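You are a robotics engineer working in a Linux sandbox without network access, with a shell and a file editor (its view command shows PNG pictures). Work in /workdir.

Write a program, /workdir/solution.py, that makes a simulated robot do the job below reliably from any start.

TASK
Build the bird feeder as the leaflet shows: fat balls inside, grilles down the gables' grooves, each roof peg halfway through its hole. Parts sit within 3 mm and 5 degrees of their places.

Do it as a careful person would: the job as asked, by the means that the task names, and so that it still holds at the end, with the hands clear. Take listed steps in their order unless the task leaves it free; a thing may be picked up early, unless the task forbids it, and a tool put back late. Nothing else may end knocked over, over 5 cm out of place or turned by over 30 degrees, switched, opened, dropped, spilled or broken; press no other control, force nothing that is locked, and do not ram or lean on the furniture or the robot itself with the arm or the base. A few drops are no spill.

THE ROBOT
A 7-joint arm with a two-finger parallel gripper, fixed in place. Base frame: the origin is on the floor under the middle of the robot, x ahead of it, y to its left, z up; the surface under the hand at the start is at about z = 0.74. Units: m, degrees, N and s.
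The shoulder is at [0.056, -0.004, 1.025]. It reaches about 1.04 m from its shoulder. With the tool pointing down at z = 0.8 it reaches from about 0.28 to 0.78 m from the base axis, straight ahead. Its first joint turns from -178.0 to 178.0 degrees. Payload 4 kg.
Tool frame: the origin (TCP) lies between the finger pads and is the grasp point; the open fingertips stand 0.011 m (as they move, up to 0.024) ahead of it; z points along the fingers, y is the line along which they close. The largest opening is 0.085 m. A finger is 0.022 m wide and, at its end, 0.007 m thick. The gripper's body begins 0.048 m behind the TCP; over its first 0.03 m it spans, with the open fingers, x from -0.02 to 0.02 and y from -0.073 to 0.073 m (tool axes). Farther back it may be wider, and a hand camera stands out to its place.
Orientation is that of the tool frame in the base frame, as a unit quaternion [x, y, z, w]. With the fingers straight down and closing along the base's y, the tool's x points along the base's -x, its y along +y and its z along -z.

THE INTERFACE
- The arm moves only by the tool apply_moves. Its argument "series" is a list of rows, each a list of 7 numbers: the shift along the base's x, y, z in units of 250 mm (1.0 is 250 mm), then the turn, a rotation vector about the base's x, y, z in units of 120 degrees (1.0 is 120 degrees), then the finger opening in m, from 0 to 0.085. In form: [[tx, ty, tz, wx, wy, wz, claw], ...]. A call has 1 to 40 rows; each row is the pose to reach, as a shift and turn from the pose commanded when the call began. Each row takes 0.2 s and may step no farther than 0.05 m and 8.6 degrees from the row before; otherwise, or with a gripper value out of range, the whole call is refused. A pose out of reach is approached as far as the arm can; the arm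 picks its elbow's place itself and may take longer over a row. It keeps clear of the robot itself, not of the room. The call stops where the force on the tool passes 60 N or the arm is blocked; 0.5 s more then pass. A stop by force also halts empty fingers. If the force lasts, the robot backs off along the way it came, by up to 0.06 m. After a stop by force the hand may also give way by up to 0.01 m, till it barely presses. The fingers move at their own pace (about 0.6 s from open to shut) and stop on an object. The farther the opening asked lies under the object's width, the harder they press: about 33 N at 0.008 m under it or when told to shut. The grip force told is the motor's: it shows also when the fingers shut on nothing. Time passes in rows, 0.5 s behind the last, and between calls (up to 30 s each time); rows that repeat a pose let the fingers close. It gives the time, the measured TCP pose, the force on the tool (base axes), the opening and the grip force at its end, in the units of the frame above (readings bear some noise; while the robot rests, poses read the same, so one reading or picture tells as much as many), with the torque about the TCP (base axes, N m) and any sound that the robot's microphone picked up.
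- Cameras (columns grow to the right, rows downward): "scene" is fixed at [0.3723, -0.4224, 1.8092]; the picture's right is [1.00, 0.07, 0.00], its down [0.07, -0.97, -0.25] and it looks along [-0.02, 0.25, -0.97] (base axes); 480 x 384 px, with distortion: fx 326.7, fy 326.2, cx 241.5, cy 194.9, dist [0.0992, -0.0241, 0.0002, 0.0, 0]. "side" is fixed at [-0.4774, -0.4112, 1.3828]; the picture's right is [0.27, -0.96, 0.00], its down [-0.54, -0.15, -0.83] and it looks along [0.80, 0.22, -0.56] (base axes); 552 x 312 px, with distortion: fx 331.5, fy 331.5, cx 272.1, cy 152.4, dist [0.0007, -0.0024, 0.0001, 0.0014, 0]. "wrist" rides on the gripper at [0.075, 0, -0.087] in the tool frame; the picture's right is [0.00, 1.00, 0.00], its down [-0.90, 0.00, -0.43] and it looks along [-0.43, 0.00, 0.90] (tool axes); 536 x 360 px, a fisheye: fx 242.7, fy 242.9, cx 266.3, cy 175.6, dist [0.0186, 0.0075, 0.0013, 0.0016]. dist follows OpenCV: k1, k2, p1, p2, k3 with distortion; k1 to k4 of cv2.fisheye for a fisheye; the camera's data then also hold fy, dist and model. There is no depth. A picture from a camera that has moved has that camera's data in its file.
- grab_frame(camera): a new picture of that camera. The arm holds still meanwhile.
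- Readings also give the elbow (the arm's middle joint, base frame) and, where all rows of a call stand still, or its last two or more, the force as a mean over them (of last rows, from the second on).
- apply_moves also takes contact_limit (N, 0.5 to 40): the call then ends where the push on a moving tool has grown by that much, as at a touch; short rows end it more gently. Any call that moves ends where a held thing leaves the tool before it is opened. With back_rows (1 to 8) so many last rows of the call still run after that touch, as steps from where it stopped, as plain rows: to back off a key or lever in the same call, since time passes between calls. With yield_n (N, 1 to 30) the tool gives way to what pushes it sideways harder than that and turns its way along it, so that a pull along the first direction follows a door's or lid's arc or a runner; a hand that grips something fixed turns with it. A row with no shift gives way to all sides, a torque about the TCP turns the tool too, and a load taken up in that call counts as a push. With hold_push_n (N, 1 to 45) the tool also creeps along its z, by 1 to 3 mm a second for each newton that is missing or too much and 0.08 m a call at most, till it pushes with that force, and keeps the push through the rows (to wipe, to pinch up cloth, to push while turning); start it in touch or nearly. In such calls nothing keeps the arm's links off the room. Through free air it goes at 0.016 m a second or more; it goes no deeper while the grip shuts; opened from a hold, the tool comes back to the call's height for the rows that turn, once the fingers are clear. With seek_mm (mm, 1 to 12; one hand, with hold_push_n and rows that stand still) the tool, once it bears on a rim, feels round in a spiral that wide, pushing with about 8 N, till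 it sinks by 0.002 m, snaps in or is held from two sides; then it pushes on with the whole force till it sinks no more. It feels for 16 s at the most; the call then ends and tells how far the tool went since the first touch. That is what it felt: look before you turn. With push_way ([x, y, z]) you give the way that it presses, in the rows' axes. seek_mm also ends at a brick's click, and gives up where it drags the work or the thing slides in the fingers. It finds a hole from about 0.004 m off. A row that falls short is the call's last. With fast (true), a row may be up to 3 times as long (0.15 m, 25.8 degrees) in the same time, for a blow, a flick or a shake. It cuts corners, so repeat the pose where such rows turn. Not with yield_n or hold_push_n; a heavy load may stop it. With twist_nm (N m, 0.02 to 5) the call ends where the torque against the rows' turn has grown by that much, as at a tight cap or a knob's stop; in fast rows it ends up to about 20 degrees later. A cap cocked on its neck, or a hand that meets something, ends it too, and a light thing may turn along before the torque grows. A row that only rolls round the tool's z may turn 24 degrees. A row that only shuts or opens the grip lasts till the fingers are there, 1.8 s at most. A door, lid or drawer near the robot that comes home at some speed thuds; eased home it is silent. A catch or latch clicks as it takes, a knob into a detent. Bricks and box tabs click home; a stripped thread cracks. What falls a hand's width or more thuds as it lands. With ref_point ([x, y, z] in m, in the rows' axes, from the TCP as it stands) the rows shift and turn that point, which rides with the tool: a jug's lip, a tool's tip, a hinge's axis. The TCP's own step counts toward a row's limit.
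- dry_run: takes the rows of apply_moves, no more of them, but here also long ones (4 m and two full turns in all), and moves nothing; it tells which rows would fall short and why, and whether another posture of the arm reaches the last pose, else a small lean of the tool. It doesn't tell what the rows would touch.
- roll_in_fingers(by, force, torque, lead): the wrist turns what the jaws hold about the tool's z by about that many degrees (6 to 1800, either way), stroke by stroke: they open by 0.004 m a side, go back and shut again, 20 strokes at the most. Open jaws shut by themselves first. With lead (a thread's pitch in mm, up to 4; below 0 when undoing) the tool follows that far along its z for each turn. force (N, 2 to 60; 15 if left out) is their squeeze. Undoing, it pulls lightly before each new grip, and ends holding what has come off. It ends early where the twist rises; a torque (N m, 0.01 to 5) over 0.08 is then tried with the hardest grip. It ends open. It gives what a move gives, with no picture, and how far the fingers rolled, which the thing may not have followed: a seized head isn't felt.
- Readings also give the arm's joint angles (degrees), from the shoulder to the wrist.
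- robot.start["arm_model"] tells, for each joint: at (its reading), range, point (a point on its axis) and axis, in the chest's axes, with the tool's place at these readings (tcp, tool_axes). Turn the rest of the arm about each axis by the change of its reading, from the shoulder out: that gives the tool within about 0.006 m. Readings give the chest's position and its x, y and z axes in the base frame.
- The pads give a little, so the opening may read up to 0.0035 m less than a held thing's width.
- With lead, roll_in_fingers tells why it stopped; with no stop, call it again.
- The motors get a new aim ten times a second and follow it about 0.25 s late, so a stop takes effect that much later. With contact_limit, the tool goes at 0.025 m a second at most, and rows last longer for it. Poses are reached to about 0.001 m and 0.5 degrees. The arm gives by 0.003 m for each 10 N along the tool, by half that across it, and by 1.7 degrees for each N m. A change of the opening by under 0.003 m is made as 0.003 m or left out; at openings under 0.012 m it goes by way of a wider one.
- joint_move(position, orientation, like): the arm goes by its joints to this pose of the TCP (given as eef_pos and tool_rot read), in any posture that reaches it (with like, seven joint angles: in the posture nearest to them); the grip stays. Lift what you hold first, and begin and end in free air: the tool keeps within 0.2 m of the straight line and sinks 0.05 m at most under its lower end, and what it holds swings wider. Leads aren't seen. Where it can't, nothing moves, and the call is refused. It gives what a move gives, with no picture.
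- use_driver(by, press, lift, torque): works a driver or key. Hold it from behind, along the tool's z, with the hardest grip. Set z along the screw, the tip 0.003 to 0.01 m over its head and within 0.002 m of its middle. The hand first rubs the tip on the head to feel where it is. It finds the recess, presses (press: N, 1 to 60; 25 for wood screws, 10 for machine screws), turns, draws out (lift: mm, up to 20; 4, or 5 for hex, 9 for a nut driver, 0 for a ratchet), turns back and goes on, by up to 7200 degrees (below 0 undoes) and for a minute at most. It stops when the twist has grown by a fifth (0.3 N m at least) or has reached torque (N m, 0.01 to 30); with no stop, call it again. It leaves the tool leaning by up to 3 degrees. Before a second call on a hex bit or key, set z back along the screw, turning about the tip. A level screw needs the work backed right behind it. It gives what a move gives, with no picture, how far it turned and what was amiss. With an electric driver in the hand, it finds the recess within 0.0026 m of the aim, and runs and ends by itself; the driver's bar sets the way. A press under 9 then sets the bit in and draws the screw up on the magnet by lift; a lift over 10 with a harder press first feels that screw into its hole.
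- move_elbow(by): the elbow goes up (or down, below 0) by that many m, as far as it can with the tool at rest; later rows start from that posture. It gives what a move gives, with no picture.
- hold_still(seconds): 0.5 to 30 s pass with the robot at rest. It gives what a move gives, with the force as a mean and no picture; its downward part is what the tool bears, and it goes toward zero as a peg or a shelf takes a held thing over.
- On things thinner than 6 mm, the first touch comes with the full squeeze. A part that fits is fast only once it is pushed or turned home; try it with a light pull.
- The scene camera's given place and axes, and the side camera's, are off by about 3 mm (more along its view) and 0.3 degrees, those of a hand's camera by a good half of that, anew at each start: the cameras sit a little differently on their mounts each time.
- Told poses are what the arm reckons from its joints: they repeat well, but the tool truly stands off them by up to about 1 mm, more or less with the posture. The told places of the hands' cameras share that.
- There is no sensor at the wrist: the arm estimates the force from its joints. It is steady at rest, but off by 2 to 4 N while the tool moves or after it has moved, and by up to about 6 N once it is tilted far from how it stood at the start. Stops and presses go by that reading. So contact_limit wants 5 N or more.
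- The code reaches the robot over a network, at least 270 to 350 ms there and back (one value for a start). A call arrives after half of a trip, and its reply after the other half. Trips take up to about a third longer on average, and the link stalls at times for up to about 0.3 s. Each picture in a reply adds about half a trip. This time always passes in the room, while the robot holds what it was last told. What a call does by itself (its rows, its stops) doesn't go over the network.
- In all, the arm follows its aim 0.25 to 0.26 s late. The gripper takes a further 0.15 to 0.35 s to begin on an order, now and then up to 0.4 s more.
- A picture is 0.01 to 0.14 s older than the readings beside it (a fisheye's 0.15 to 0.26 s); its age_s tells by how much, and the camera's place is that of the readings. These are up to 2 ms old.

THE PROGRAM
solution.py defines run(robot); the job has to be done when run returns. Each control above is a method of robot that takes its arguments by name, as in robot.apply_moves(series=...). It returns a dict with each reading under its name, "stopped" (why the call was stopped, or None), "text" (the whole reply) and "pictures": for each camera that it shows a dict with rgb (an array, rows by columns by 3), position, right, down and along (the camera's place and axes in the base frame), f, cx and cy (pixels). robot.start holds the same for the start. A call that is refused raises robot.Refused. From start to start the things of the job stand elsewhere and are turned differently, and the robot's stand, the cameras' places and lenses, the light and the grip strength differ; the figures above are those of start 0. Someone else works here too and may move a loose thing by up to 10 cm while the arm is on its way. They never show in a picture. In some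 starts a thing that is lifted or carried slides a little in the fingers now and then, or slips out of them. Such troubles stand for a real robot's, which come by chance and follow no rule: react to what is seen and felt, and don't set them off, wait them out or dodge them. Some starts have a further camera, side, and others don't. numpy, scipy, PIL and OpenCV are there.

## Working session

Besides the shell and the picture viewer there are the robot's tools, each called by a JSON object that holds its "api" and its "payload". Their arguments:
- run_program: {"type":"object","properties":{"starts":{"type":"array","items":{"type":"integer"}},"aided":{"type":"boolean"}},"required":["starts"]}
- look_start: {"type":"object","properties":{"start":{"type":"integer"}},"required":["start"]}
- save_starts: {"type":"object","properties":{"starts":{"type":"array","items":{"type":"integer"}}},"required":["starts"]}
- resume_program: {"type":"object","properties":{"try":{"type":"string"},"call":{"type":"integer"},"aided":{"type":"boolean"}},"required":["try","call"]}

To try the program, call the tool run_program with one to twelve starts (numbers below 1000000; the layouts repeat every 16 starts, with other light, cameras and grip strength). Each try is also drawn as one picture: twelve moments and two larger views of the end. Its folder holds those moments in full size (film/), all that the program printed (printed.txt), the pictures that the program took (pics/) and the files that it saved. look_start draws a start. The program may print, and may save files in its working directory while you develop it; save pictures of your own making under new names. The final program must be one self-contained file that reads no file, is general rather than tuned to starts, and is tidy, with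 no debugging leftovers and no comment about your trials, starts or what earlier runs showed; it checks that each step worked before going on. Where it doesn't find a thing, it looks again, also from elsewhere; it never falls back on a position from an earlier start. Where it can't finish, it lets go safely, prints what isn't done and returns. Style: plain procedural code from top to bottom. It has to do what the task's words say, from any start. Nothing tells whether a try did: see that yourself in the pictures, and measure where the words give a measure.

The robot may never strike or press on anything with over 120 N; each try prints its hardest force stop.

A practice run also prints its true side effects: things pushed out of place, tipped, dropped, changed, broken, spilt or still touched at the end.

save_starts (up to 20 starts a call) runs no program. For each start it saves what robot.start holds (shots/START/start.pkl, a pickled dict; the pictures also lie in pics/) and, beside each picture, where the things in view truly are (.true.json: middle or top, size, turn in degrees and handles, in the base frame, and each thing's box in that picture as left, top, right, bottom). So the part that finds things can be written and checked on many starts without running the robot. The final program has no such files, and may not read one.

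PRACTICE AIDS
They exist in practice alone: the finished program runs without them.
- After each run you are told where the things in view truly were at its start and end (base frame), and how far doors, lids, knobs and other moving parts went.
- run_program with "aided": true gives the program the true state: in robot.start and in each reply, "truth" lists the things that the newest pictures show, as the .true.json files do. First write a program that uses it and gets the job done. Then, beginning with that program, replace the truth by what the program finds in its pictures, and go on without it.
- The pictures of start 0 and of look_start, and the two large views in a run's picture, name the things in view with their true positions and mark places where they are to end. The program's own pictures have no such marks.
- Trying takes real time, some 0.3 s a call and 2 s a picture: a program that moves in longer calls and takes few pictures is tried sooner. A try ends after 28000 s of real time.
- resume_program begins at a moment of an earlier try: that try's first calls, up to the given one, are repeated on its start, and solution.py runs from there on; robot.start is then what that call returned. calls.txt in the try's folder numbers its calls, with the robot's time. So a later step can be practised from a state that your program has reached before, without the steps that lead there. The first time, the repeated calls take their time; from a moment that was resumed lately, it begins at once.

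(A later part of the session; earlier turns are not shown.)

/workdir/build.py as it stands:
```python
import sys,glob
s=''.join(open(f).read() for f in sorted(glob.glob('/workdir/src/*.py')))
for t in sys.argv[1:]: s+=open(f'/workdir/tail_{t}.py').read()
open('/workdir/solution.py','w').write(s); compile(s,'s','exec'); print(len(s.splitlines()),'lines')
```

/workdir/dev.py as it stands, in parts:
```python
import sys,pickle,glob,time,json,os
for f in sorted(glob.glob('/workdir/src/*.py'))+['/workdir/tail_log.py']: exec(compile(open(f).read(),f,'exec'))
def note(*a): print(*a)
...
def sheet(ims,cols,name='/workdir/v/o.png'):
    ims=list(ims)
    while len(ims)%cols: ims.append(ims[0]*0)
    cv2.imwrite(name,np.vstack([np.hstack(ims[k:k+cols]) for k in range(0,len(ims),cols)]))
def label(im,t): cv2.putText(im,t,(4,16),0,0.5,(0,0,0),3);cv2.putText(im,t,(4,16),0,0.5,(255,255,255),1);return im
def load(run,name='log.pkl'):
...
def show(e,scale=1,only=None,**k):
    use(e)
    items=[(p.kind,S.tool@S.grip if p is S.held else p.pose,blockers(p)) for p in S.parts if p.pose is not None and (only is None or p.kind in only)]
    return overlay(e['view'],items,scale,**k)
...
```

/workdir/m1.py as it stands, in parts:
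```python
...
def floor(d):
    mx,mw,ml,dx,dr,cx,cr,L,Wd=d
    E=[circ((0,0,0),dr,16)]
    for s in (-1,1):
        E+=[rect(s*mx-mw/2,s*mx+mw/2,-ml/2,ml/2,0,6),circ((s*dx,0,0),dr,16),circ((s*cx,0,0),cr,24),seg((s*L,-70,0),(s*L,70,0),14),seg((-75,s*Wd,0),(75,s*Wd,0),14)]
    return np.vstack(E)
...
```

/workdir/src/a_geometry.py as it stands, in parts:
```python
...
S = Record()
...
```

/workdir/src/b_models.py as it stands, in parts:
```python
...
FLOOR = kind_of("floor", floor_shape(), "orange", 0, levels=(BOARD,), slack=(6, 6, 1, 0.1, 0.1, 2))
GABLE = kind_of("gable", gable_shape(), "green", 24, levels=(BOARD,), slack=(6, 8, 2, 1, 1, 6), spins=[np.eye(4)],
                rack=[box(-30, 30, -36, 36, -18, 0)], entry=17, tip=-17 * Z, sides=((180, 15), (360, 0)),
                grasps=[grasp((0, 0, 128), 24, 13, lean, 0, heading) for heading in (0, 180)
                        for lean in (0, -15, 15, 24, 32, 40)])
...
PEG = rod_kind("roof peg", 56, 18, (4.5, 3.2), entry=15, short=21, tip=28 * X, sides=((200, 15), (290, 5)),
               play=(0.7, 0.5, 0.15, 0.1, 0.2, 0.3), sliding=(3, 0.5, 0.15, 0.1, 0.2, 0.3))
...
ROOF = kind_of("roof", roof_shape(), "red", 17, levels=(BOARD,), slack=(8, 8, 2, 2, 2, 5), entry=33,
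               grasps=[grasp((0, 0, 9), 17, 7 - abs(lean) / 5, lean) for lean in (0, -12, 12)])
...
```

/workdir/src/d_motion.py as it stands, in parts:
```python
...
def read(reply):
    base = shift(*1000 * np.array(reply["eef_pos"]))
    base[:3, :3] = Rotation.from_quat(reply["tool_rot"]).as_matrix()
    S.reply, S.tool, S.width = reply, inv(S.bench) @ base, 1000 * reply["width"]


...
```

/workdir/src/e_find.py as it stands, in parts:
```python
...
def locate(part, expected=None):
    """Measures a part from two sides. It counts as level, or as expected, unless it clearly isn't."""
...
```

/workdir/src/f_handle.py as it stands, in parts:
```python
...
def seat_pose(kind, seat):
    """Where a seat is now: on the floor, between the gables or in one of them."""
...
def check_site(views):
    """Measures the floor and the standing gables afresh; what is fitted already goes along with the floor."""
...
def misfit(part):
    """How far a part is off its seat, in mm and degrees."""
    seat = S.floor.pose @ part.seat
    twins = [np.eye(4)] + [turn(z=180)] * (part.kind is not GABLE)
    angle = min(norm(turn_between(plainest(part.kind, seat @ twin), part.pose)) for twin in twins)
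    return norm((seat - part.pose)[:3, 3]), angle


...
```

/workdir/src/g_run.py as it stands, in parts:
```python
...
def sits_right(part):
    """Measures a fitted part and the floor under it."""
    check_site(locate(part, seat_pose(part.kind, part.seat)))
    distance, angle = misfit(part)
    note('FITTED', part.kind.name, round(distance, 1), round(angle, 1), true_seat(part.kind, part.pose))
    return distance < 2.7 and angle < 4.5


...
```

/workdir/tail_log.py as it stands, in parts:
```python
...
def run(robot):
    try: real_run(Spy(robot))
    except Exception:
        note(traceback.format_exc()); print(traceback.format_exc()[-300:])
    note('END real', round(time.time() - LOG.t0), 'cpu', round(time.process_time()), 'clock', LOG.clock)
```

```bash
cd /workdir; grep -v "candidate\| site\|\]  gable" runs/015_start0/log.txt | cut -c1-150 | head -62
```

```text
[366/0] ===== roof peg [-88. 0. 125.] call 366 real 36 cpu 1 clock 738.2
[370/2]  loose [75.18 -140.35 -9.74 -0.02 -1.03 0.27] 0.66 plain 0.66
[370/2] located roof peg [75.14 -140.38 -9.82 -0.  -0.  0.17] 0.66 0.64 vs truth [-1. -2. -0.8] yaw 1 tilt 0
[370/2] plan 34.6 [180.17 -0. -0.] 26
[372/3] last look [-0.61 0.54 -0.37 0. -0.08 -0.16] 0.6 vs truth [-1.6 -1.5 -1.2] yaw 0 tilt 0
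[375/3] gripped 9.6 33.1 [-0.38 0.44 0.46 0.11 -0.13 -0.19]
[379/4] grip [-1.67 -0.52 -0.05 0.01 -0.05 0.17] 0.64 [-1.73 -0.57 -0.06 0.02 -0.29 0.34] 0.65 vs truth [2.2 -1.5 -2.2] yaw 1 tilt 2
[381/5] grip [-1.66 -0.58 -0.06 0.01 -0.09 0.24] 0.61 [-1.69 -0.71 -0.17 -0.03 -0.19 0.7] 0.61 vs truth [2.2 -1. -1.8] yaw 0 tilt 2
[383/5]  lined [-16.79 -0.17 -0.1] [-0.06 -0.31 -0.14]
[387/6] grip [-1.73 -0.33 -0.04 0.01 -0.04 -0.03] 0.52 [-1.73 -0.33 -0.21 0.12 0.08 -0.3] 0.53 vs truth [1.8 -1.6 -1.9] yaw 0 tilt 2
[387/6]  gives [2.5 -0.32 0.47] vs truth [-0.6 -1.5 -0.1] yaw -180 tilt 1
[387/6] put 0 10.39 [-10.32 0.12 -0.35] [-0.02 -0.21 -0.14] [-1.0, 0.1, -2.9] False True
[390/7] grip [-1.64 -0.58 -0.06 0.01 -0.09 0.23] 0.61 [-1.78 -0.64 0.04 0.07 -0.24 0.32] 0.62 vs truth [2.2 -1.6 -2.2] yaw 0 tilt 2
[391/7]  lined [-16.34 -0.05 0.31] [-0.06 -0.27 -0.1]
[395/8] grip [-1.73 -0.4 -0.04 0.01 -0.03 0.04] 0.5 [-1.91 -0.71 0.06 0. -0.35 0.32] 0.52 vs truth [2.6 -1.1 -2.1] yaw 0 tilt 2
[395/8]  gives [3.49 0.52 0.01] vs truth [-0.8 -1.4 -0.7] yaw -180 tilt 1
[395/8] put 1 10.92 [-10.83 0.37 0.52] [-0.06 -0.27 -0.1] [0.3, 0.7, 0.3] False True
[398/9] grip [-1.59 -0.56 -0.07 0.01 -0.11 0.28] 0.61 [-1.74 -0.65 0.01 0.05 -0.32 0.47] 0.63 vs truth [1.8 -1.2 -2.4] yaw 0 tilt 2
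[399/9]  lined [-16.14 0.1 0.06] [-0.05 -0.23 -0.14]
[403/10] grip [-1.72 -0.28 -0.04 0. -0.04 -0.11] 0.51 [-1.83 -0.32 -0.06 0.12 -0.18 -0.37] 0.54 vs truth [2.5 -0.9 -1.7] yaw 0 tilt 2
[403/10]  gives [0.06 0.28 0.38] vs truth [0.8 -1.6 0.4] yaw -180 tilt 0
[405/10] put 2 -6.98 [7.02 0.44 0.31] [-0.01 -0.13 -0.04] [0.5, 2.4, 0.2] False False
[414/10] pushed [-0.58 0.07 0.16 0.04 0.12 -0.14] [-1.2, 0.5, 0.1] False
[419/12]  loose [-87.11 0.07 121.71 -0.  0.42 -0.69] 0.61 plain 0.59
[419/12] located roof peg [-87.34 0.25 123.04 -0.  0.02 -0.16] 0.59 0.49 vs truth [-0.2 -2.3 -1.] yaw -180 tilt 0
[419/12] FITTED roof peg 0.0 0.0 TRUE [-87.1 2.6 124.] yaw 180 tilt 0 floor [-0.9 2.1 0.]
[419/12] ===== roof peg [88. 0. 125.] call 419 real 159 cpu 4 clock 857.0
[423/14]  loose [75.61 -185.94 -10.69 6.44 -0.16 178.61] 0.61 plain 0.59
[423/14] located roof peg [75.2 -185.7 -9.83 0.01 -0. 179.69] 0.59 0.73 vs truth [-0.6 -2.1 -0.8] yaw -180 tilt 0
[423/14] plan 31.2 [359.69 -0. -0.] 26
[425/15] last look [1.14 0.62 -0.22 0. 0.09 0.09] 0.6 vs truth [0.5 -1.5 -1.] yaw -180 tilt 0
[428/15] gripped 9.6 33.4 [-0.3 -0.46 -0.4 0. 0.09 -0.02]
[431/16] grip [-0.13 -0.47 0.09 0.01 0.13 -0.02] 0.52 [-0.2 -0.49 0.22 -0.04 0.44 -0.22] 0.55 vs truth [1.4 -0.6 -0.5] yaw -179 tilt 2
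[433/17] grip [0.67 -0.46 0.04 0.01 0.04 0.03] 0.47 [0.72 -0.56 0.1 0.01 0.13 0.02] 0.48 vs truth [0.7 -0.5 -0.5] yaw -179 tilt 2
[438/17]  lined [-17.54 -0.26 -0.33] [-0.12 0. -0.13]
[442/18] grip [0.68 -0.32 0.03 0.01 0.04 0.02] 0.51 [0.72 -0.43 0.08 -0.12 0.22 0.2] 0.53 vs truth [1.2 -0.2 -0.4] yaw -179 tilt 2
[442/18]  gives [-0.18 -1.04 0.13] vs truth [1.4 -0.3 -0.6] yaw -180 tilt 0
[444/18] put 0 -7.49 [7.44 -0.15 -0.24] [-0.06 -0.15 -0.13] [-2.0, -1.2, -0.8] False False
[453/18] pushed [-0.41 -0.06 0.45 0.11 0.04 0.1] [-2.4, -0.9, -1.7] False
[458/20]  loose [88.06 -0.1 124.11 5.25 0.12 -179.74] 0.68 plain 0.65
[458/20] located roof peg [88.14 -0.23 123.69 0.13 -0.01 179.49] 0.65 0.63 vs truth [-0.8 -1.1 -0.3] yaw 180 tilt 0
[458/20] FITTED roof peg 0.0 0.0 TRUE [88.9 0.9 124.] yaw -0 tilt 0 floor [-0.9 2.1 0.]
[459/20] END real 236 cpu 6 clock 940.5
```

```bash
cd /workdir; grep " site\|\]  gable" runs/015_start0/log.txt | cut -c1-150 | tail -12; cat > t7.py <<'E'
exec(open('dev.py').read())
L=load('015_start0');print(len(L))
sheet([label(show(L[i],2,only=[ROOF,PEG,GABLE,FLOOR],crop=(800,600),at=p),str(i)) for i,p in ((10,(-88,0,110)),(11,(-88,0,110)),(18,(88,0,110)),(19,(88,0,110)))],2)
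E
python t7.py
```

```text
[390/7] site [0.78 -0.36 -0.06 -0. -0. 0.09] 0.48
[390/7]  gable [-0.27 -0.18 0.27 0.01 0.06 0.02] 0.33
[390/7]  gable [0. 0. 0. 0. 0. 0.] 0.0
[398/9] site [0.6 -0.27 -0.03 -0. -0. 0.1] 0.46
[398/9]  gable [0.21 0.03 0.5 0. 0.1 0.01] 0.27
[398/9]  gable [0. 0. 0. 0. 0. 0.] 0.0
[419/12] site [0.36 0.08 -0.02 0. -0. 0.04] 0.5
[419/12]  gable [-0.05 -0.28 -0.26 0.01 -0. 0.06] 0.54
[419/12]  gable [0.44 -0.31 0.32 0.01 0.07 0.04] 0.4
[458/20] site [-0.07 0.31 0.01 0. -0. 0.04] 0.68
[458/20]  gable [-0.54 0.15 0.37 -0. -0.08 0.01] 0.44
[458/20]  gable [-0.04 -0.12 0.31 0.01 0.04 0.01] 0.52
20
```

View /workdir/v/o.png

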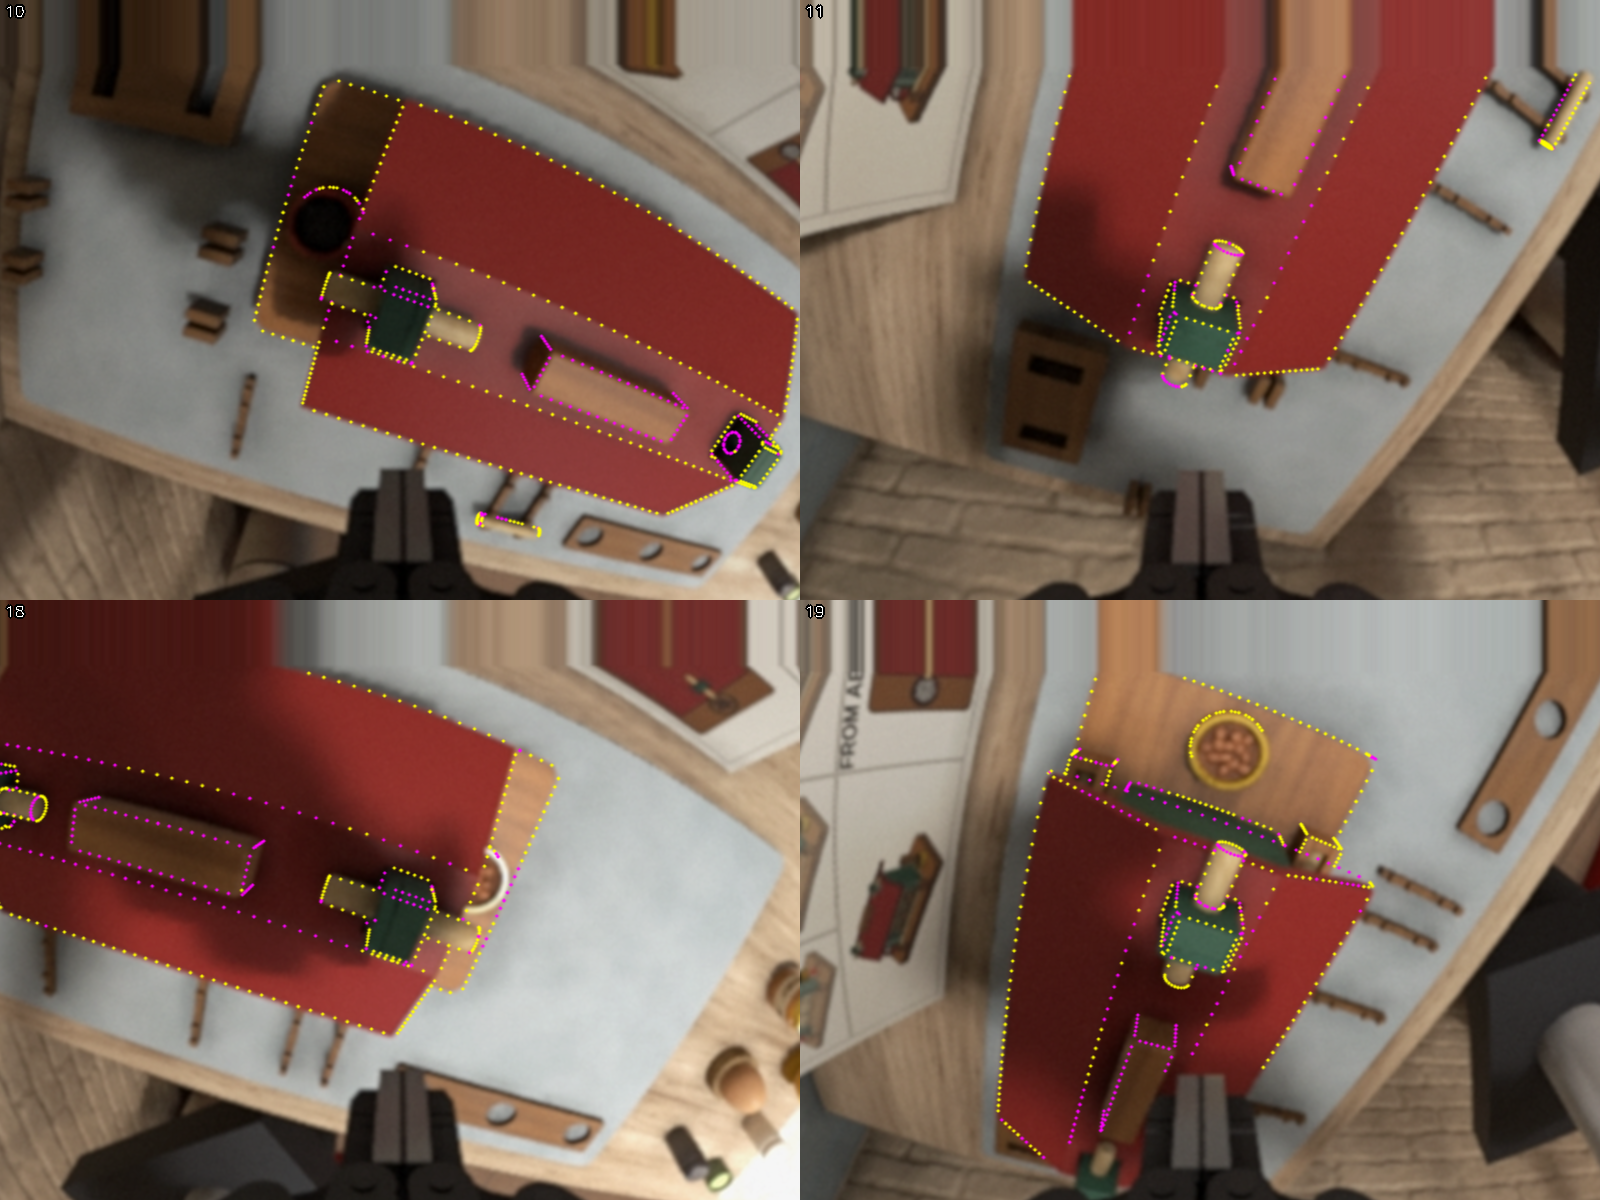

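```bash
cd /workdir; python - <<'E'
s=open('src/g_run.py').read()
s=s.replace("""    check_site(locate(part, seat_pose(part.kind, part.seat)))
    distance, angle = misfit(part)
""","""    views = locate(part, seat_pose(part.kind, part.seat))
    measured = part.pose
    check_site(views)
    part.pose = measured
    distance, angle = misfit(part)
""")
open('src/g_run.py','w').write(s)
s=open('src/f_handle.py').read()
s=s.replace("    seat = S.floor.pose @ part.seat\n    twins","    seat = seat_pose(PEG, part.seat) if part.kind is PEG else S.floor.pose @ part.seat\n    twins")
open('src/f_handle.py','w').write(s)
s=open('tail_log.py').read()
s=s.replace("print(traceback.format_exc()[-300:])","print(traceback.format_exc()[-80:])")
open('tail_log.py','w').write(s)
E
python build.py log
```

```text
1332 lines
```

{"api": "run_program", "payload": {"starts": [209,210,211,212,213,214,215,216,217,218,219,223], "aided": true}}

```text
start 209: the program ran to its end; ended at 1086 s after 545 calls; force stops 0; side effects: none; picture: runs/016_start209/film.png
truly, at the start (base frame, m): green gable middle [0.651, -0.12, 0.832], turned -135.0 degrees; wire grille middle [0.565, -0.071, 0.792], turned -135.0 degrees; short roof peg middle [0.242, -0.246, 0.767], turned -135.0 degrees; long perch middle [0.357, -0.131, 0.767], turned -135.0 degrees; sunflower seed cup middle [0.52, 0.087, 0.767], turned 69.0 degrees; green gable middle [0.601, -0.17, 0.832], turned 45.0 degrees; wire grille middle [0.526, -0.033, 0.792], turned -135.0 degrees; short roof peg middle [0.21, -0.214, 0.767], turned -135.0 degrees; long perch middle [0.325, -0.099, 0.767], turned -135.0 degrees; peanut cup middle [0.455, 0.049, 0.767], turned 136.0 degrees; fat ball middle [0.152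, -0.279, 0.781], turned -135.0 degrees; fat ball middle [0.095, -0.336, 0.781], turned -135.0 degrees; fat ball middle [0.0, -0.41, 0.776], turned -168.0 degrees; red feeder roof middle [0.194, -0.477, 0.78], turned -45.0 degrees; bird feeder leaflet middle [0.46, -0.555, 0.873], turned -134.0 degrees; feeder floor middle [0.396, -0.29, 0.776], turned -135.0 degrees
truly, at the end (base frame, m): green gable middle [0.334, -0.351, 0.838], turned -135.0 degrees; wire grille middle [0.419, -0.311, 0.816], turned -135.0 degrees; short roof peg middle [0.458, -0.227, 0.9], turned 45.0 degrees; long perch middle [0.444, -0.336, 0.793], turned -135.0 degrees; sunflower seed cup middle [0.49, -0.196, 0.781], turned 165.0 degrees; green gable middle [0.458, -0.227, 0.838], turned 45.0 degrees; wire grille middle [0.375, -0.267, 0.816], turned 45.0 degrees; short roof peg middle [0.334, -0.351, 0.9], turned 45.0 degrees; long perch middle [0.35, -0.243, 0.793], turned -135.0 degrees; peanut cup middle [0.302, -0.384, 0.781], turned 14.0 degrees; fat ball middle [0.396, -0.29, 0.797], turned -135.0 degrees; fat ball middle [0.433, -0.253, 0.797], turned -58.0 degrees; fat ball middle [0.359, -0.327, 0.797], turned 117.0 degrees; red feeder roof middle [0.397, -0.289, 0.884], turned 45.0 degrees; feeder floor middle [0.396, -0.29, 0.776], turned -135.0 degrees; joinery board middle [0.357, -0.251, 0.759], turned -135.0 degrees

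start 210: the program ran to its end; ended at 531 s after 246 calls; force stops 0; side effects: none; picture: runs/016_start210/film.png
truly, at the start (base frame, m): green gable middle [0.595, 0.425, 0.832], turned -90.0 degrees; wire grille middle [0.5, 0.399, 0.792], turned -90.0 degrees; short roof peg middle [0.395, 0.047, 0.767], turned -90.0 degrees; long perch middle [0.395, 0.21, 0.767], turned -90.0 degrees; sunflower seed cup middle [0.294, 0.234, 0.761], turned -163.0 degrees; green gable middle [0.595, 0.355, 0.832], turned 90.0 degrees; wire grille middle [0.445, 0.399, 0.792], turned -90.0 degrees; short roof peg middle [0.35, 0.047, 0.767], turned -90.0 degrees; long perch middle [0.35, 0.21, 0.767], turned -90.0 degrees; peanut cup middle [0.366, 0.408, 0.767], turned 151.0 degrees; fat ball middle [0.355, -0.04, 0.781], turned -90.0 degrees; fat ball middle [0.355, -0.12, 0.781], turned -90.0 degrees; fat ball middle [0.36, -0.295, 0.764], turned 37.0 degrees; red feeder roof middle [0.539, -0.174, 0.78], turned 167.0 degrees; joinery board middle [0.48, 0.125, 0.759], turned -90.0 degrees; feeder floor middle [0.535, 0.125, 0.776], turned -90.0 degrees
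truly, at the end (base frame, m): green gable middle [0.535, 0.037, 0.838], turned -90.0 degrees; wire grille middle [0.5, 0.399, 0.792], turned -90.0 degrees; short roof peg middle [0.395, 0.047, 0.767], turned -90.0 degrees; long perch middle [0.395, 0.21, 0.767], turned -90.0 degrees; sunflower seed cup middle [0.293, 0.234, 0.761], turned -163.0 degrees; green gable middle [0.534, 0.213, 0.838], turned 90.0 degrees; wire grille middle [0.445, 0.399, 0.792], turned -90.0 degrees; short roof peg middle [0.35, 0.047, 0.767], turned -90.0 degrees; long perch middle [0.35, 0.21, 0.767], turned -90.0 degrees; peanut cup middle [0.366, 0.408, 0.767], turned 151.0 degrees; fat ball middle [0.535, 0.125, 0.797], turned -90.0 degrees; fat ball middle [0.535, 0.177, 0.797], turned -13.0 degrees; fat ball middle [0.36, -0.293, 0.764], turned 36.0 degrees; red feeder roof middle [0.539, -0.174, 0.78], turned 167.0 degrees; pepper shaker middle [0.371, -0.332, 0.769], turned -90.0 degrees; boiled egg middle [0.46, -0.33, 0.772], turned -90.0 degrees
t right")
<run_path>.Trouble: the hand met something on its way to the fat ball

start 211: the program ran to its end; ended at 500 s after 235 calls; force stops 0; side effects: none; picture: runs/016_start211/film.png
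truly, at the start (base frame, m): green gable middle [0.757, -0.014, 0.832], turned -135.0 degrees; wire grille middle [0.671, 0.035, 0.792], turned -135.0 degrees; short roof peg middle [0.348, -0.14, 0.767], turned -135.0 degrees; long perch middle [0.463, -0.025, 0.767], turned -135.0 degrees; sunflower seed cup middle [0.613, 0.118, 0.767], turned 169.0 degrees; green gable middle [0.707, -0.064, 0.832], turned 45.0 degrees; wire grille middle [0.632, 0.073, 0.792], turned -135.0 degrees; short roof peg middle [0.316, -0.108, 0.767], turned -135.0 degrees; long perch middle [0.431, 0.007, 0.767], turned -135.0 degrees; peanut cup middle [0.422, 0.072, 0.762], turned -63.0 degrees; fat ball middle [0.258, -0.173, 0.781], turned -135.0 degrees; fat ball middle [0.201, -0.23, 0.781], turned -135.0 degrees; fat ball middle [0.081, -0.355, 0.764], turned -54.0 degrees; red feeder roof middle [0.3, -0.371, 0.78], turned -45.0 degrees; feeder floor middle [0.502, -0.184, 0.776], turned -135.0 degrees; joinery board middle [0.463, -0.145, 0.759], turned -135.0 degrees
truly, at the end (base frame, m): green gable middle [0.44, -0.246, 0.838], turned -135.0 degrees; wire grille middle [0.671, 0.035, 0.792], turned -135.0 degrees; short roof peg middle [0.348, -0.14, 0.767], turned -135.0 degrees; long perch middle [0.463, -0.025, 0.767], turned -135.0 degrees; sunflower seed cup middle [0.613, 0.118, 0.767], turned 169.0 degrees; green gable middle [0.564, -0.121, 0.838], turned 45.0 degrees; wire grille middle [0.632, 0.073, 0.792], turned -135.0 degrees; short roof peg middle [0.316, -0.108, 0.767], turned -135.0 degrees; long perch middle [0.431, 0.007, 0.767], turned -135.0 degrees; peanut cup middle [0.422, 0.072, 0.762], turned -63.0 degrees; fat ball middle [0.502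, -0.184, 0.797], turned -135.0 degrees; fat ball middle [0.539, -0.147, 0.797], turned -59.0 degrees; fat ball middle [0.082, -0.354, 0.764], turned -75.0 degrees; red feeder roof middle [0.3, -0.371, 0.78], turned -45.0 degrees; pepper shaker middle [0.063, -0.39, 0.769], turned -134.0 degrees; boiled egg middle [0.127, -0.453, 0.772], turned -135.0 degrees
t right")
<run_path>.Trouble: the hand met something on its way to the fat ball

start 212: the program ran to its end; ended at 565 s after 281 calls; force stops 0; side effects: none; picture: runs/016_start212/film.png
truly, at the start (base frame, m): green gable middle [0.792, -0.12, 0.832], turned -135.0 degrees; wire grille middle [0.706, -0.072, 0.792], turned -135.0 degrees; short roof peg middle [0.383, -0.246, 0.767], turned -135.0 degrees; long perch middle [0.498, -0.131, 0.767], turned -135.0 degrees; sunflower seed cup middle [0.699, 0.095, 0.761], turned 47.0 degrees; green gable middle [0.742, -0.17, 0.832], turned 45.0 degrees; wire grille middle [0.668, -0.033, 0.792], turned -135.0 degrees; short roof peg middle [0.351, -0.214, 0.767], turned -135.0 degrees; long perch middle [0.467, -0.099, 0.767], turned -135.0 degrees; peanut cup middle [0.574, 0.017, 0.767], turned -21.0 degrees; fat ball middle [0.293, -0.279, 0.781], turned -135.0 degrees; fat ball middle [0.216, -0.3, 0.776], turned 124.0 degrees; fat ball middle [0.135, -0.482, 0.764], turned -107.0 degrees; red feeder roof middle [0.306, -0.48, 0.78], turned 42.0 degrees; feeder floor middle [0.538, -0.29, 0.776], turned -135.0 degrees; joinery board middle [0.499, -0.251, 0.759], turned -135.0 degrees
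truly, at the end (base frame, m): green gable middle [0.475, -0.352, 0.838], turned -135.0 degrees; wire grille middle [0.706, -0.072, 0.792], turned -135.0 degrees; short roof peg middle [0.383, -0.246, 0.767], turned -135.0 degrees; long perch middle [0.498, -0.131, 0.767], turned -135.0 degrees; sunflower seed cup middle [0.699, 0.095, 0.761], turned 47.0 degrees; green gable middle [0.6, -0.228, 0.838], turned 45.0 degrees; wire grille middle [0.668, -0.033, 0.792], turned -135.0 degrees; short roof peg middle [0.351, -0.214, 0.767], turned -135.0 degrees; long perch middle [0.467, -0.099, 0.767], turned -135.0 degrees; peanut cup middle [0.574, 0.017, 0.767], turned -21.0 degrees; fat ball middle [0.537, -0.29, 0.797], turned -135.0 degrees; fat ball middle [0.574, -0.253, 0.797], turned -162.0 degrees; fat ball middle [0.136, -0.481, 0.764], turned -112.0 degrees; red feeder roof middle [0.306, -0.48, 0.78], turned 42.0 degrees; pepper shaker middle [0.098, -0.496, 0.769], turned -136.0 degrees; boiled egg middle [0.163, -0.559, 0.772], turned -135.0 degrees
t right")
<run_path>.Trouble: the hand met something on its way to the fat ball

start 213: the program ran to its end; ended at 725 s after 350 calls; force stops 0; side effects: none; picture: runs/016_start213/film.png
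truly, at the start (base frame, m): green gable middle [0.495, 0.375, 0.832], turned -90.0 degrees; wire grille middle [0.4, 0.349, 0.792], turned -90.0 degrees; short roof peg middle [0.295, -0.003, 0.767], turned -90.0 degrees; long perch middle [0.295, 0.16, 0.767], turned -90.0 degrees; sunflower seed cup middle [0.265, 0.455, 0.763], turned 133.0 degrees; green gable middle [0.495, 0.305, 0.832], turned 90.0 degrees; wire grille middle [0.345, 0.349, 0.792], turned -90.0 degrees; short roof peg middle [0.25, -0.003, 0.767], turned -90.0 degrees; long perch middle [0.25, 0.16, 0.767], turned -90.0 degrees; peanut cup middle [0.177, 0.298, 0.76], turned 102.0 degrees; fat ball middle [0.255, -0.09, 0.781], turned -90.0 degrees; fat ball middle [0.218, -0.283, 0.776], turned 29.0 degrees; fat ball middle [0.39, -0.319, 0.764], turned 8.0 degrees; red feeder roof middle [0.425, -0.2, 0.78], turned 0.0 degrees
truly, at the end (base frame, m): green gable middle [0.434, -0.013, 0.838], turned -90.0 degrees; wire grille middle [0.4, 0.349, 0.792], turned -90.0 degrees; short roof peg middle [0.295, -0.003, 0.767], turned -90.0 degrees; long perch middle [0.501, 0.076, 0.793], turned -90.0 degrees; sunflower seed cup middle [0.435, 0.207, 0.781], turned -55.0 degrees; green gable middle [0.434, 0.163, 0.838], turned 90.0 degrees; wire grille middle [0.345, 0.349, 0.792], turned -90.0 degrees; short roof peg middle [0.25, -0.003, 0.767], turned -90.0 degrees; long perch middle [0.369, 0.075, 0.793], turned -90.0 degrees; peanut cup middle [0.177, 0.298, 0.76], turned 102.0 degrees; fat ball middle [0.435, 0.075, 0.797], turned -90.0 degrees; fat ball middle [0.435, 0.023, 0.797], turned -46.0 degrees; fat ball middle [0.435, 0.127, 0.797], turned 9.0 degrees; red feeder roof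 middle [0.425, -0.2, 0.78], turned 0.0 degrees; joinery board middle [0.38, 0.075, 0.759], turned -90.0 degrees; feeder floor middle [0.435, 0.075, 0.776], turned -90.0 degrees
(trouble or f"a {kind.name} doesn't sit right")
<run_path>.Trouble: no free way

start 214: the program ran to its end; ended at 893 s after 451 calls; force stops 0; side effects: none; picture: runs/016_start214/film.png
truly, at the start (base frame, m): green gable middle [0.686, -0.085, 0.832], turned -135.0 degrees; wire grille middle [0.6, -0.036, 0.792], turned -135.0 degrees; short roof peg middle [0.277, -0.211, 0.767], turned -135.0 degrees; long perch middle [0.392, -0.096, 0.767], turned -135.0 degrees; sunflower seed cup middle [0.715, 0.008, 0.761], turned -92.0 degrees; green gable middle [0.636, -0.134, 0.832], turned 45.0 degrees; wire grille middle [0.561, 0.003, 0.792], turned -135.0 degrees; short roof peg middle [0.245, -0.179, 0.767], turned -135.0 degrees; long perch middle [0.361, -0.064, 0.767], turned -135.0 degrees; peanut cup middle [0.499, 0.008, 0.767], turned -68.0 degrees; fat ball middle [0.187, -0.244, 0.781], turned -135.0 degrees; fat ball middle [0.131, -0.301, 0.781], turned -135.0 degrees; fat ball middle [-0.054, -0.399, 0.764], turned -164.0 degrees; red feeder roof middle [0.23, -0.442, 0.78], turned -45.0 degrees; joinery board middle [0.393, -0.216, 0.759], turned -135.0 degrees; feeder floor middle [0.431, -0.255, 0.776], turned -135.0 degrees
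truly, at the end (base frame, m): green gable middle [0.368, -0.317, 0.838], turned -135.0 degrees; wire grille middle [0.453, -0.276, 0.816], turned -135.0 degrees; short roof peg middle [0.277, -0.211, 0.767], turned -135.0 degrees; long perch middle [0.478, -0.301, 0.793], turned -135.0 degrees; sunflower seed cup middle [0.525, -0.16, 0.781], turned 98.0 degrees; green gable middle [0.493, -0.192, 0.838], turned 45.0 degrees; wire grille middle [0.408, -0.233, 0.816], turned 45.0 degrees; short roof peg middle [0.245, -0.179, 0.767], turned -135.0 degrees; long perch middle [0.385, -0.207, 0.793], turned -135.0 degrees; peanut cup middle [0.338, -0.347, 0.781], turned 78.0 degrees; fat ball middle [0.431, -0.255, 0.797], turned -135.0 degrees; fat ball middle [0.468, -0.218, 0.797], turned -58.0 degrees; fat ball middle [0.395, -0.291, 0.797], turned 111.0 degrees; red feeder roof middle [0.431, -0.254, 0.884], turned 45.0 degrees; feeder floor middle [0.431, -0.255, 0.776], turned -135.0 degrees; joinery board middle [0.393, -0.216, 0.759], turned -135.0 degrees
 or f"a {kind.name} doesn't sit right")
<run_path>.Trouble: the floor has moved

start 215: the program ran to its end; ended at 863 s after 497 calls; force stops 0; side effects: none; picture: runs/016_start215/film.png
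truly, at the start (base frame, m): green gable middle [0.65, -0.191, 0.832], turned -135.0 degrees; wire grille middle [0.565, -0.142, 0.792], turned -135.0 degrees; short roof peg middle [0.242, -0.317, 0.767], turned -135.0 degrees; long perch middle [0.357, -0.202, 0.767], turned -135.0 degrees; sunflower seed cup middle [0.453, 0.002, 0.767], turned -42.0 degrees; green gable middle [0.601, -0.241, 0.832], turned 45.0 degrees; wire grille middle [0.526, -0.103, 0.792], turned -135.0 degrees; short roof peg middle [0.21, -0.285, 0.767], turned -135.0 degrees; long perch middle [0.325, -0.17, 0.767], turned -135.0 degrees; peanut cup middle [0.267, -0.15, 0.761], turned 173.0 degrees; fat ball middle [-0.047, -0.483, 0.764], turned 113.0 degrees; fat ball middle [0.095, -0.407, 0.781], turned -135.0 degrees; fat ball middle [0.039, -0.463, 0.781], turned -135.0 degrees; red feeder roof middle [0.194, -0.548, 0.78], turned -45.0 degrees
truly, at the end (base frame, m): green gable middle [0.334, -0.423, 0.838], turned 45.0 degrees; wire grille middle [0.565, -0.142, 0.792], turned -135.0 degrees; short roof peg middle [0.242, -0.317, 0.767], turned -135.0 degrees; long perch middle [0.357, -0.202, 0.767], turned -135.0 degrees; sunflower seed cup middle [0.453, 0.002, 0.767], turned -42.0 degrees; green gable middle [0.459, -0.299, 0.838], turned 45.0 degrees; wire grille middle [0.526, -0.103, 0.792], turned -135.0 degrees; short roof peg middle [0.21, -0.285, 0.767], turned -135.0 degrees; long perch middle [0.325, -0.17, 0.767], turned -135.0 degrees; peanut cup middle [0.267, -0.15, 0.761], turned 172.0 degrees; fat ball middle [-0.047, -0.483, 0.764], turned 113.0 degrees; fat ball middle [0.095, -0.407, 0.781], turned -135.0 degrees; fat ball middle [0.039, -0.463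, 0.781], turned -135.0 degrees; red feeder roof middle [0.194, -0.548, 0.78], turned -45.0 degrees; feeder floor middle [0.396, -0.361, 0.776], turned -135.0 degrees; joinery board middle [0.357, -0.322, 0.759], turned -135.0 degrees
a {kind.name} doesn't sit right")
<run_path>.Trouble: a gable doesn't sit right

start 216: the program ran to its end; ended at 679 s after 348 calls; force stops 0; side effects: none; picture: runs/016_start216/film.png
truly, at the start (base frame, m): green gable middle [0.827, -0.085, 0.832], turned -135.0 degrees; wire grille middle [0.742, -0.036, 0.792], turned -135.0 degrees; short roof peg middle [0.419, -0.211, 0.767], turned -135.0 degrees; long perch middle [0.534, -0.096, 0.767], turned -135.0 degrees; sunflower seed cup middle [0.865, -0.01, 0.763], turned 136.0 degrees; green gable middle [0.778, -0.135, 0.832], turned 45.0 degrees; wire grille middle [0.703, 0.003, 0.792], turned -135.0 degrees; short roof peg middle [0.387, -0.179, 0.767], turned -135.0 degrees; long perch middle [0.502, -0.064, 0.767], turned -135.0 degrees; peanut cup middle [0.512, 0.024, 0.761], turned 27.0 degrees; fat ball middle [0.329, -0.244, 0.781], turned -135.0 degrees; fat ball middle [0.272, -0.301, 0.781], turned -135.0 degrees; fat ball middle [0.199, -0.397, 0.776], turned 41.0 degrees; red feeder roof middle [0.371, -0.442, 0.78], turned -45.0 degrees; joinery board middle [0.534, -0.216, 0.759], turned -135.0 degrees
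truly, at the end (base frame, m): green gable middle [0.51, -0.316, 0.838], turned -135.0 degrees; wire grille middle [0.742, -0.036, 0.792], turned -135.0 degrees; short roof peg middle [0.419, -0.211, 0.767], turned -135.0 degrees; long perch middle [0.62, -0.302, 0.793], turned -135.0 degrees; sunflower seed cup middle [0.866, -0.009, 0.763], turned 136.0 degrees; green gable middle [0.635, -0.192, 0.838], turned 45.0 degrees; wire grille middle [0.703, 0.003, 0.792], turned -135.0 degrees; short roof peg middle [0.387, -0.179, 0.767], turned -135.0 degrees; long perch middle [0.526, -0.208, 0.793], turned -135.0 degrees; peanut cup middle [0.512, 0.024, 0.761], turned 27.0 degrees; fat ball middle [0.573, -0.255, 0.797], turned -135.0 degrees; fat ball middle [0.61, -0.218, 0.797], turned -59.0 degrees; fat ball middle [0.536, -0.291, 0.797], turned -36.0 degrees; red feeder roof middle [0.371, -0.442, 0.78], turned -45.0 degrees; feeder floor middle [0.573, -0.255, 0.776], turned -135.0 degrees; joinery board middle [0.534, -0.216, 0.759], turned -135.0 degrees
 sit right")
<run_path>.Trouble: there is no way to grip the sunflower seed cup

start 217: the program ran to its end; ended at 656 s after 308 calls; force stops 0; side effects: none; picture: runs/016_start217/film.png
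truly, at the start (base frame, m): green gable middle [0.595, 0.375, 0.832], turned -90.0 degrees; wire grille middle [0.5, 0.349, 0.792], turned -90.0 degrees; short roof peg middle [0.395, -0.003, 0.767], turned -90.0 degrees; long perch middle [0.395, 0.16, 0.767], turned -90.0 degrees; sunflower seed cup middle [0.3, 0.441, 0.763], turned -91.0 degrees; green gable middle [0.595, 0.305, 0.832], turned 90.0 degrees; wire grille middle [0.445, 0.349, 0.792], turned -90.0 degrees; short roof peg middle [0.35, -0.003, 0.767], turned -90.0 degrees; long perch middle [0.35, 0.16, 0.767], turned -90.0 degrees; peanut cup middle [0.296, 0.124, 0.761], turned 171.0 degrees; fat ball middle [0.355, -0.09, 0.781], turned -90.0 degrees; fat ball middle [0.31, -0.159, 0.776], turned 101.0 degrees; fat ball middle [0.302, -0.333, 0.764], turned 123.0 degrees; red feeder roof middle [0.482, -0.237, 0.78], turned -5.0 degrees; joinery board middle [0.48, 0.075, 0.759], turned -90.0 degrees; feeder floor middle [0.535, 0.075, 0.776], turned -90.0 degrees
truly, at the end (base frame, m): green gable middle [0.535, -0.012, 0.838], turned -90.0 degrees; wire grille middle [0.5, 0.349, 0.792], turned -90.0 degrees; short roof peg middle [0.395, -0.003, 0.767], turned -90.0 degrees; long perch middle [0.601, 0.075, 0.793], turned -90.0 degrees; sunflower seed cup middle [0.301, 0.443, 0.762], turned -92.0 degrees; green gable middle [0.535, 0.163, 0.838], turned 90.0 degrees; wire grille middle [0.445, 0.349, 0.792], turned -90.0 degrees; short roof peg middle [0.35, -0.003, 0.767], turned -90.0 degrees; long perch middle [0.469, 0.076, 0.793], turned -90.0 degrees; peanut cup middle [0.295, 0.124, 0.761], turned 170.0 degrees; fat ball middle [0.535, 0.075, 0.797], turned -90.0 degrees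; fat ball middle [0.535, 0.127, 0.797], turned 177.0 degrees; fat ball middle [0.535, 0.023, 0.797], turned 32.0 degrees; red feeder roof middle [0.482, -0.237, 0.78], turned -5.0 degrees; joinery board middle [0.48, 0.075, 0.759], turned -90.0 degrees; feeder floor middle [0.535, 0.075, 0.776], turned -90.0 degrees
blocked (hand on something outside); the commanded pose is now the measured one

start 218: the program ran to its end; ended at 982 s after 534 calls; force stops 0; side effects: none; picture: runs/016_start218/film.png
truly, at the start (base frame, m): green gable middle [0.545, 0.375, 0.832], turned -90.0 degrees; wire grille middle [0.45, 0.349, 0.792], turned -90.0 degrees; short roof peg middle [0.345, -0.003, 0.767], turned -90.0 degrees; long perch middle [0.345, 0.16, 0.767], turned -90.0 degrees; sunflower seed cup middle [0.297, 0.429, 0.767], turned 94.0 degrees; green gable middle [0.545, 0.305, 0.832], turned 90.0 degrees; wire grille middle [0.395, 0.349, 0.792], turned -90.0 degrees; short roof peg middle [0.3, -0.003, 0.767], turned -90.0 degrees; long perch middle [0.3, 0.16, 0.767], turned -90.0 degrees; peanut cup middle [0.235, 0.155, 0.755], turned 166.0 degrees; fat ball middle [0.305, -0.09, 0.781], turned -90.0 degrees; fat ball middle [0.305, -0.17, 0.781], turned -90.0 degrees; fat ball middle [0.242, -0.375, 0.764], turned -104.0 degrees; red feeder roof middle [0.475, -0.2, 0.78], turned 0.0 degrees; joinery board middle [0.43, 0.075, 0.759], turned -90.0 degrees; feeder floor middle [0.485, 0.075, 0.776], turned -90.0 degrees
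truly, at the end (base frame, m): green gable middle [0.484, -0.013, 0.838], turned -90.0 degrees; wire grille middle [0.515, 0.074, 0.816], turned -90.0 degrees; short roof peg middle [0.345, -0.003, 0.767], turned -90.0 degrees; long perch middle [0.551, 0.074, 0.793], turned 90.0 degrees; sunflower seed cup middle [0.485, 0.207, 0.781], turned 166.0 degrees; green gable middle [0.485, 0.163, 0.838], turned 90.0 degrees; wire grille middle [0.454, 0.074, 0.816], turned -90.0 degrees; short roof peg middle [0.3, -0.003, 0.767], turned -90.0 degrees; long perch middle [0.419, 0.075, 0.793], turned -90.0 degrees; peanut cup middle [0.485, -0.057, 0.781], turned 94.0 degrees; fat ball middle [0.485, 0.075, 0.797], turned -90.0 degrees; fat ball middle [0.485, 0.127, 0.797], turned -14.0 degrees; fat ball middle [0.485, 0.023, 0.797], turned 180.0 degrees; red feeder roof middle [0.485, 0.075, 0.884], turned 90.0 degrees; feeder floor middle [0.485, 0.075, 0.776], turned -90.0 degrees; joinery board middle [0.43, 0.075, 0.759], turned -90.0 degrees
 or f"a {kind.name} doesn't sit right")
<run_path>.Trouble: the floor has moved

start 219: the program ran to its end; ended at 846 s after 449 calls; force stops 0; side effects: none; picture: runs/016_start219/film.png
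truly, at the start (base frame, m): green gable middle [0.495, 0.425, 0.832], turned -90.0 degrees; wire grille middle [0.4, 0.399, 0.792], turned -90.0 degrees; short roof peg middle [0.295, 0.047, 0.767], turned -90.0 degrees; long perch middle [0.295, 0.21, 0.767], turned -90.0 degrees; sunflower seed cup middle [0.199, 0.437, 0.762], turned -119.0 degrees; green gable middle [0.495, 0.355, 0.832], turned 90.0 degrees; wire grille middle [0.345, 0.399, 0.792], turned -90.0 degrees; short roof peg middle [0.25, 0.047, 0.767], turned -90.0 degrees; long perch middle [0.25, 0.21, 0.767], turned -90.0 degrees; peanut cup middle [0.453, 0.475, 0.767], turned -21.0 degrees; fat ball middle [0.255, -0.04, 0.781], turned -90.0 degrees; fat ball middle [0.255, -0.12, 0.781], turned -90.0 degrees; fat ball middle [0.193, -0.251, 0.764], turned -35.0 degrees; red feeder roof middle [0.425, -0.15, 0.78], turned 0.0 degrees; feeder floor middle [0.435, 0.125, 0.776], turned -90.0 degrees; joinery board middle [0.38, 0.125, 0.759], turned -90.0 degrees
truly, at the end (base frame, m): green gable middle [0.435, 0.037, 0.838], turned -90.0 degrees; wire grille middle [0.466, 0.125, 0.816], turned -90.0 degrees; short roof peg middle [0.295, 0.047, 0.767], turned -90.0 degrees; long perch middle [0.501, 0.124, 0.793], turned -90.0 degrees; sunflower seed cup middle [0.435, 0.258, 0.781], turned -51.0 degrees; green gable middle [0.435, 0.213, 0.838], turned 90.0 degrees; wire grille middle [0.404, 0.125, 0.816], turned -90.0 degrees; short roof peg middle [0.25, 0.047, 0.767], turned -90.0 degrees; long perch middle [0.369, 0.125, 0.793], turned -90.0 degrees; peanut cup middle [0.436, -0.007, 0.781], turned -56.0 degrees; fat ball middle [0.435, 0.125, 0.797], turned -90.0 degrees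; fat ball middle [0.435, 0.177, 0.797], turned -14.0 degrees; fat ball middle [0.435, 0.073, 0.797], turned -125.0 degrees; red feeder roof middle [0.435, 0.125, 0.884], turned 90.0 degrees; feeder floor middle [0.435, 0.125, 0.776], turned -90.0 degrees; joinery board middle [0.38, 0.125, 0.759], turned -90.0 degrees
 or f"a {kind.name} doesn't sit right")
<run_path>.Trouble: the floor has moved

start 223: the program ran to its end; ended at 1424 s after 661 calls; force stops 0; side effects: feeder grille is still touched; picture: runs/016_start223/film.png
truly, at the start (base frame, m): green gable middle [0.686, -0.085, 0.832], turned -135.0 degrees; wire grille middle [0.6, -0.036, 0.792], turned -135.0 degrees; short roof peg middle [0.277, -0.211, 0.767], turned -135.0 degrees; long perch middle [0.392, -0.096, 0.767], turned -135.0 degrees; sunflower seed cup middle [0.704, -0.011, 0.767], turned -24.0 degrees; green gable middle [0.636, -0.134, 0.832], turned 45.0 degrees; wire grille middle [0.561, 0.003, 0.792], turned -135.0 degrees; short roof peg middle [0.245, -0.179, 0.767], turned -135.0 degrees; long perch middle [0.361, -0.064, 0.767], turned -135.0 degrees; fat ball middle [0.187, -0.244, 0.781], turned -135.0 degrees; fat ball middle [0.131, -0.301, 0.781], turned -135.0 degrees; fat ball middle [0.035, -0.34, 0.776], turned 111.0 degrees; red feeder roof middle [0.23, -0.442, 0.78], turned -45.0 degrees
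truly, at the end (base frame, m): green gable middle [0.369, -0.317, 0.838], turned -136.0 degrees; wire grille middle [0.431, -0.299, 0.947], turned -135.0 degrees; short roof peg middle [0.277, -0.211, 0.767], turned -135.0 degrees; long perch middle [0.478, -0.301, 0.793], turned -135.0 degrees; sunflower seed cup middle [0.525, -0.161, 0.781], turned 85.0 degrees; green gable middle [0.493, -0.193, 0.838], turned 45.0 degrees; wire grille middle [0.561, 0.003, 0.792], turned -135.0 degrees; short roof peg middle [0.245, -0.179, 0.767], turned -135.0 degrees; long perch middle [0.385, -0.208, 0.793], turned -135.0 degrees; fat ball middle [0.431, -0.255, 0.797], turned -135.0 degrees; fat ball middle [0.468, -0.218, 0.797], turned -58.0 degrees; fat ball middle [0.394, -0.292, 0.797], turned 37.0 degrees; red feeder roof middle [0.23, -0.442, 0.78], turned -45.0 degrees; feeder floor middle [0.431, -0.255, 0.776], turned -135.0 degrees; joinery board middle [0.393, -0.216, 0.759], turned -135.0 degrees; bird feeder leaflet middle [0.495, -0.538, 0.873], turned -133.0 degrees
esn't sit right")
<run_path>.Trouble: the grille isn't in the fingers as it was
```

```bash
cd /workdir; ls runs/016_start209; cat > summ.py <<'E'
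import sys,glob,re,collections
for d in sorted(glob.glob(f'/workdir/runs/{sys.argv[1]}')):
    L=open(d+'/log.txt').read().split('\n');out=[];tr=collections.OrderedDict()
    for l in L:
        if '=====' in l: out.append([l.split('===== ')[1].split(' [')[0].split()[-1][:2],0,''])
        elif '] put ' in l and out: out[-1][1]+=1
        elif 'TROUBLE' in l or '!!' in l:
            k=(len(out),re.sub(r'\[.*?\]','',l.split('] ',1)[1])[:70]);tr.setdefault(k,[l.split(' ')[0],0]);tr[k][1]+=1
    print(d.split('/')[-1],'L%d'%(int(d.split('start')[-1])%16),' '.join(f'{a}{b}' for a,b,c in out),[l for l in L if 'END' in l][-1].split('END')[-1] if any('END' in l for l in L) else '')
    for (n,k),(w,c) in tr.items(): print('     ',n,w,k.replace('TROUBLE ',''),'x%d'%c)
E
python summ.py '016*'
```

```text
calls.txt
check.pkl
film
film.png
log.pkl
log.txt
pics
printed.txt
solution.py
016_start209 L1 ga5 ga1 ba1 ba1 ba1 pe1 pe1 cu1 cu1 gr1 gr1 ro1 pe3 pe3  real 1289 cpu 102 clock 1085.8
      11 [353/96]  !! stopped in row 6: the held thing left the tool; the commanded pose x1
      11 [353/96] stopped in row 6: the held thing left the tool; the commanded  x1
      12 [423/115] the floor has moved x2
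016_start210 L2 ga1 ga2 ba1 ba2 ba0  real 758 cpu 84 clock 530.3
      5 [165/50] the hand met something on its way to the fat ball x10
016_start211 L3 ga1 ga1 ba1 ba1 ba0  real 742 cpu 84 clock 499.6
      5 [154/48] the hand met something on its way to the fat ball x10
016_start212 L4 ga4 ga7 ba1 ba1 ba0  real 824 cpu 85 clock 565.2
      5 [200/49] the hand met something on its way to the fat ball x10
016_start213 L5 ga6 ga2 ba1 ba1 ba1 pe1 pe1 cu1 cu0  real 948 cpu 96 clock 724.6
      9 [301/80]  !! stopped in row 15: the arm was blocked (hand on something outside) x4
      9 [301/80] stopped in row 15: the arm was blocked (hand on something outs x4
      9 [306/82] no free way x5
      9 [335/92]  !! stopped in row 2: the arm was blocked; the commanded pose is now t x1
      9 [345/96]  !! stopped in row 15: the arm was blocked; the commanded pose is now  x1
      9 [345/96] stopped in row 15: the arm was blocked; the commanded pose is  x1
016_start214 L6 ga5 ga2 ba1 ba1 ba1 pe1 pe1 cu1 cu1 gr1 gr1 ro1  real 1075 cpu 96 clock 892.0
      12 [411/109] the floor has moved x9
016_start215 L7 ga1 ga37  real 1151 cpu 84 clock 862.8
016_start216 L8 ga5 ga9 ba1 ba1 ba1 pe1 pe1 cu0  real 936 cpu 90 clock 678.4
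      8 [299/72] there is no way to grip the sunflower seed cup x10
016_start217 L9 ga1 ga2 ba1 ba1 ba2 pe1 pe1 cu0  real 880 cpu 94 clock 655.6
      8 [254/73]  !! stopped in row 12: the arm was blocked (hand on something outside) x1
      8 [254/73] stopped in row 12: the arm was blocked (hand on something outs x1
      8 [260/75]  !! stopped in row 9: the arm was blocked (hand on something outside); x3
      8 [260/75] stopped in row 9: the arm was blocked (hand on something outsi x3
      8 [266/77]  !! stopped in row 11: the arm was blocked (hand on something outside) x3
      8 [266/77] stopped in row 11: the arm was blocked (hand on something outs x3
      8 [284/83]  !! stopped in row 10: the arm was blocked (hand on something outside) x3
      8 [284/83] stopped in row 10: the arm was blocked (hand on something outs x3
016_start218 L10 ga1 ga9 ba1 ba1 ba1 pe2 pe1 cu3 cu1 gr1 gr1 ro4  real 1208 cpu 103 clock 981.3
      12 [494/121] the floor has moved x9
016_start219 L11 ga1 ga1 ba1 ba2 ba1 pe2 pe1 cu1 cu1 gr1 gr2 ro1  real 1092 cpu 99 clock 845.3
      12 [382/106] the hand met something on its way to the roof x1
      12 [414/114] the floor has moved x8
016_start223 L15 ga1 ga1 ba1 ba1 ba1 pe1 pe1 cu1 cu2 gr29  real 1656 cpu 93 clock 1422.8
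      10 [582/125] the grille doesn't go in x1
      10 [584/125] the arm fell short x8
      10 [661/132] the grille isn't in the fingers as it was x1
```

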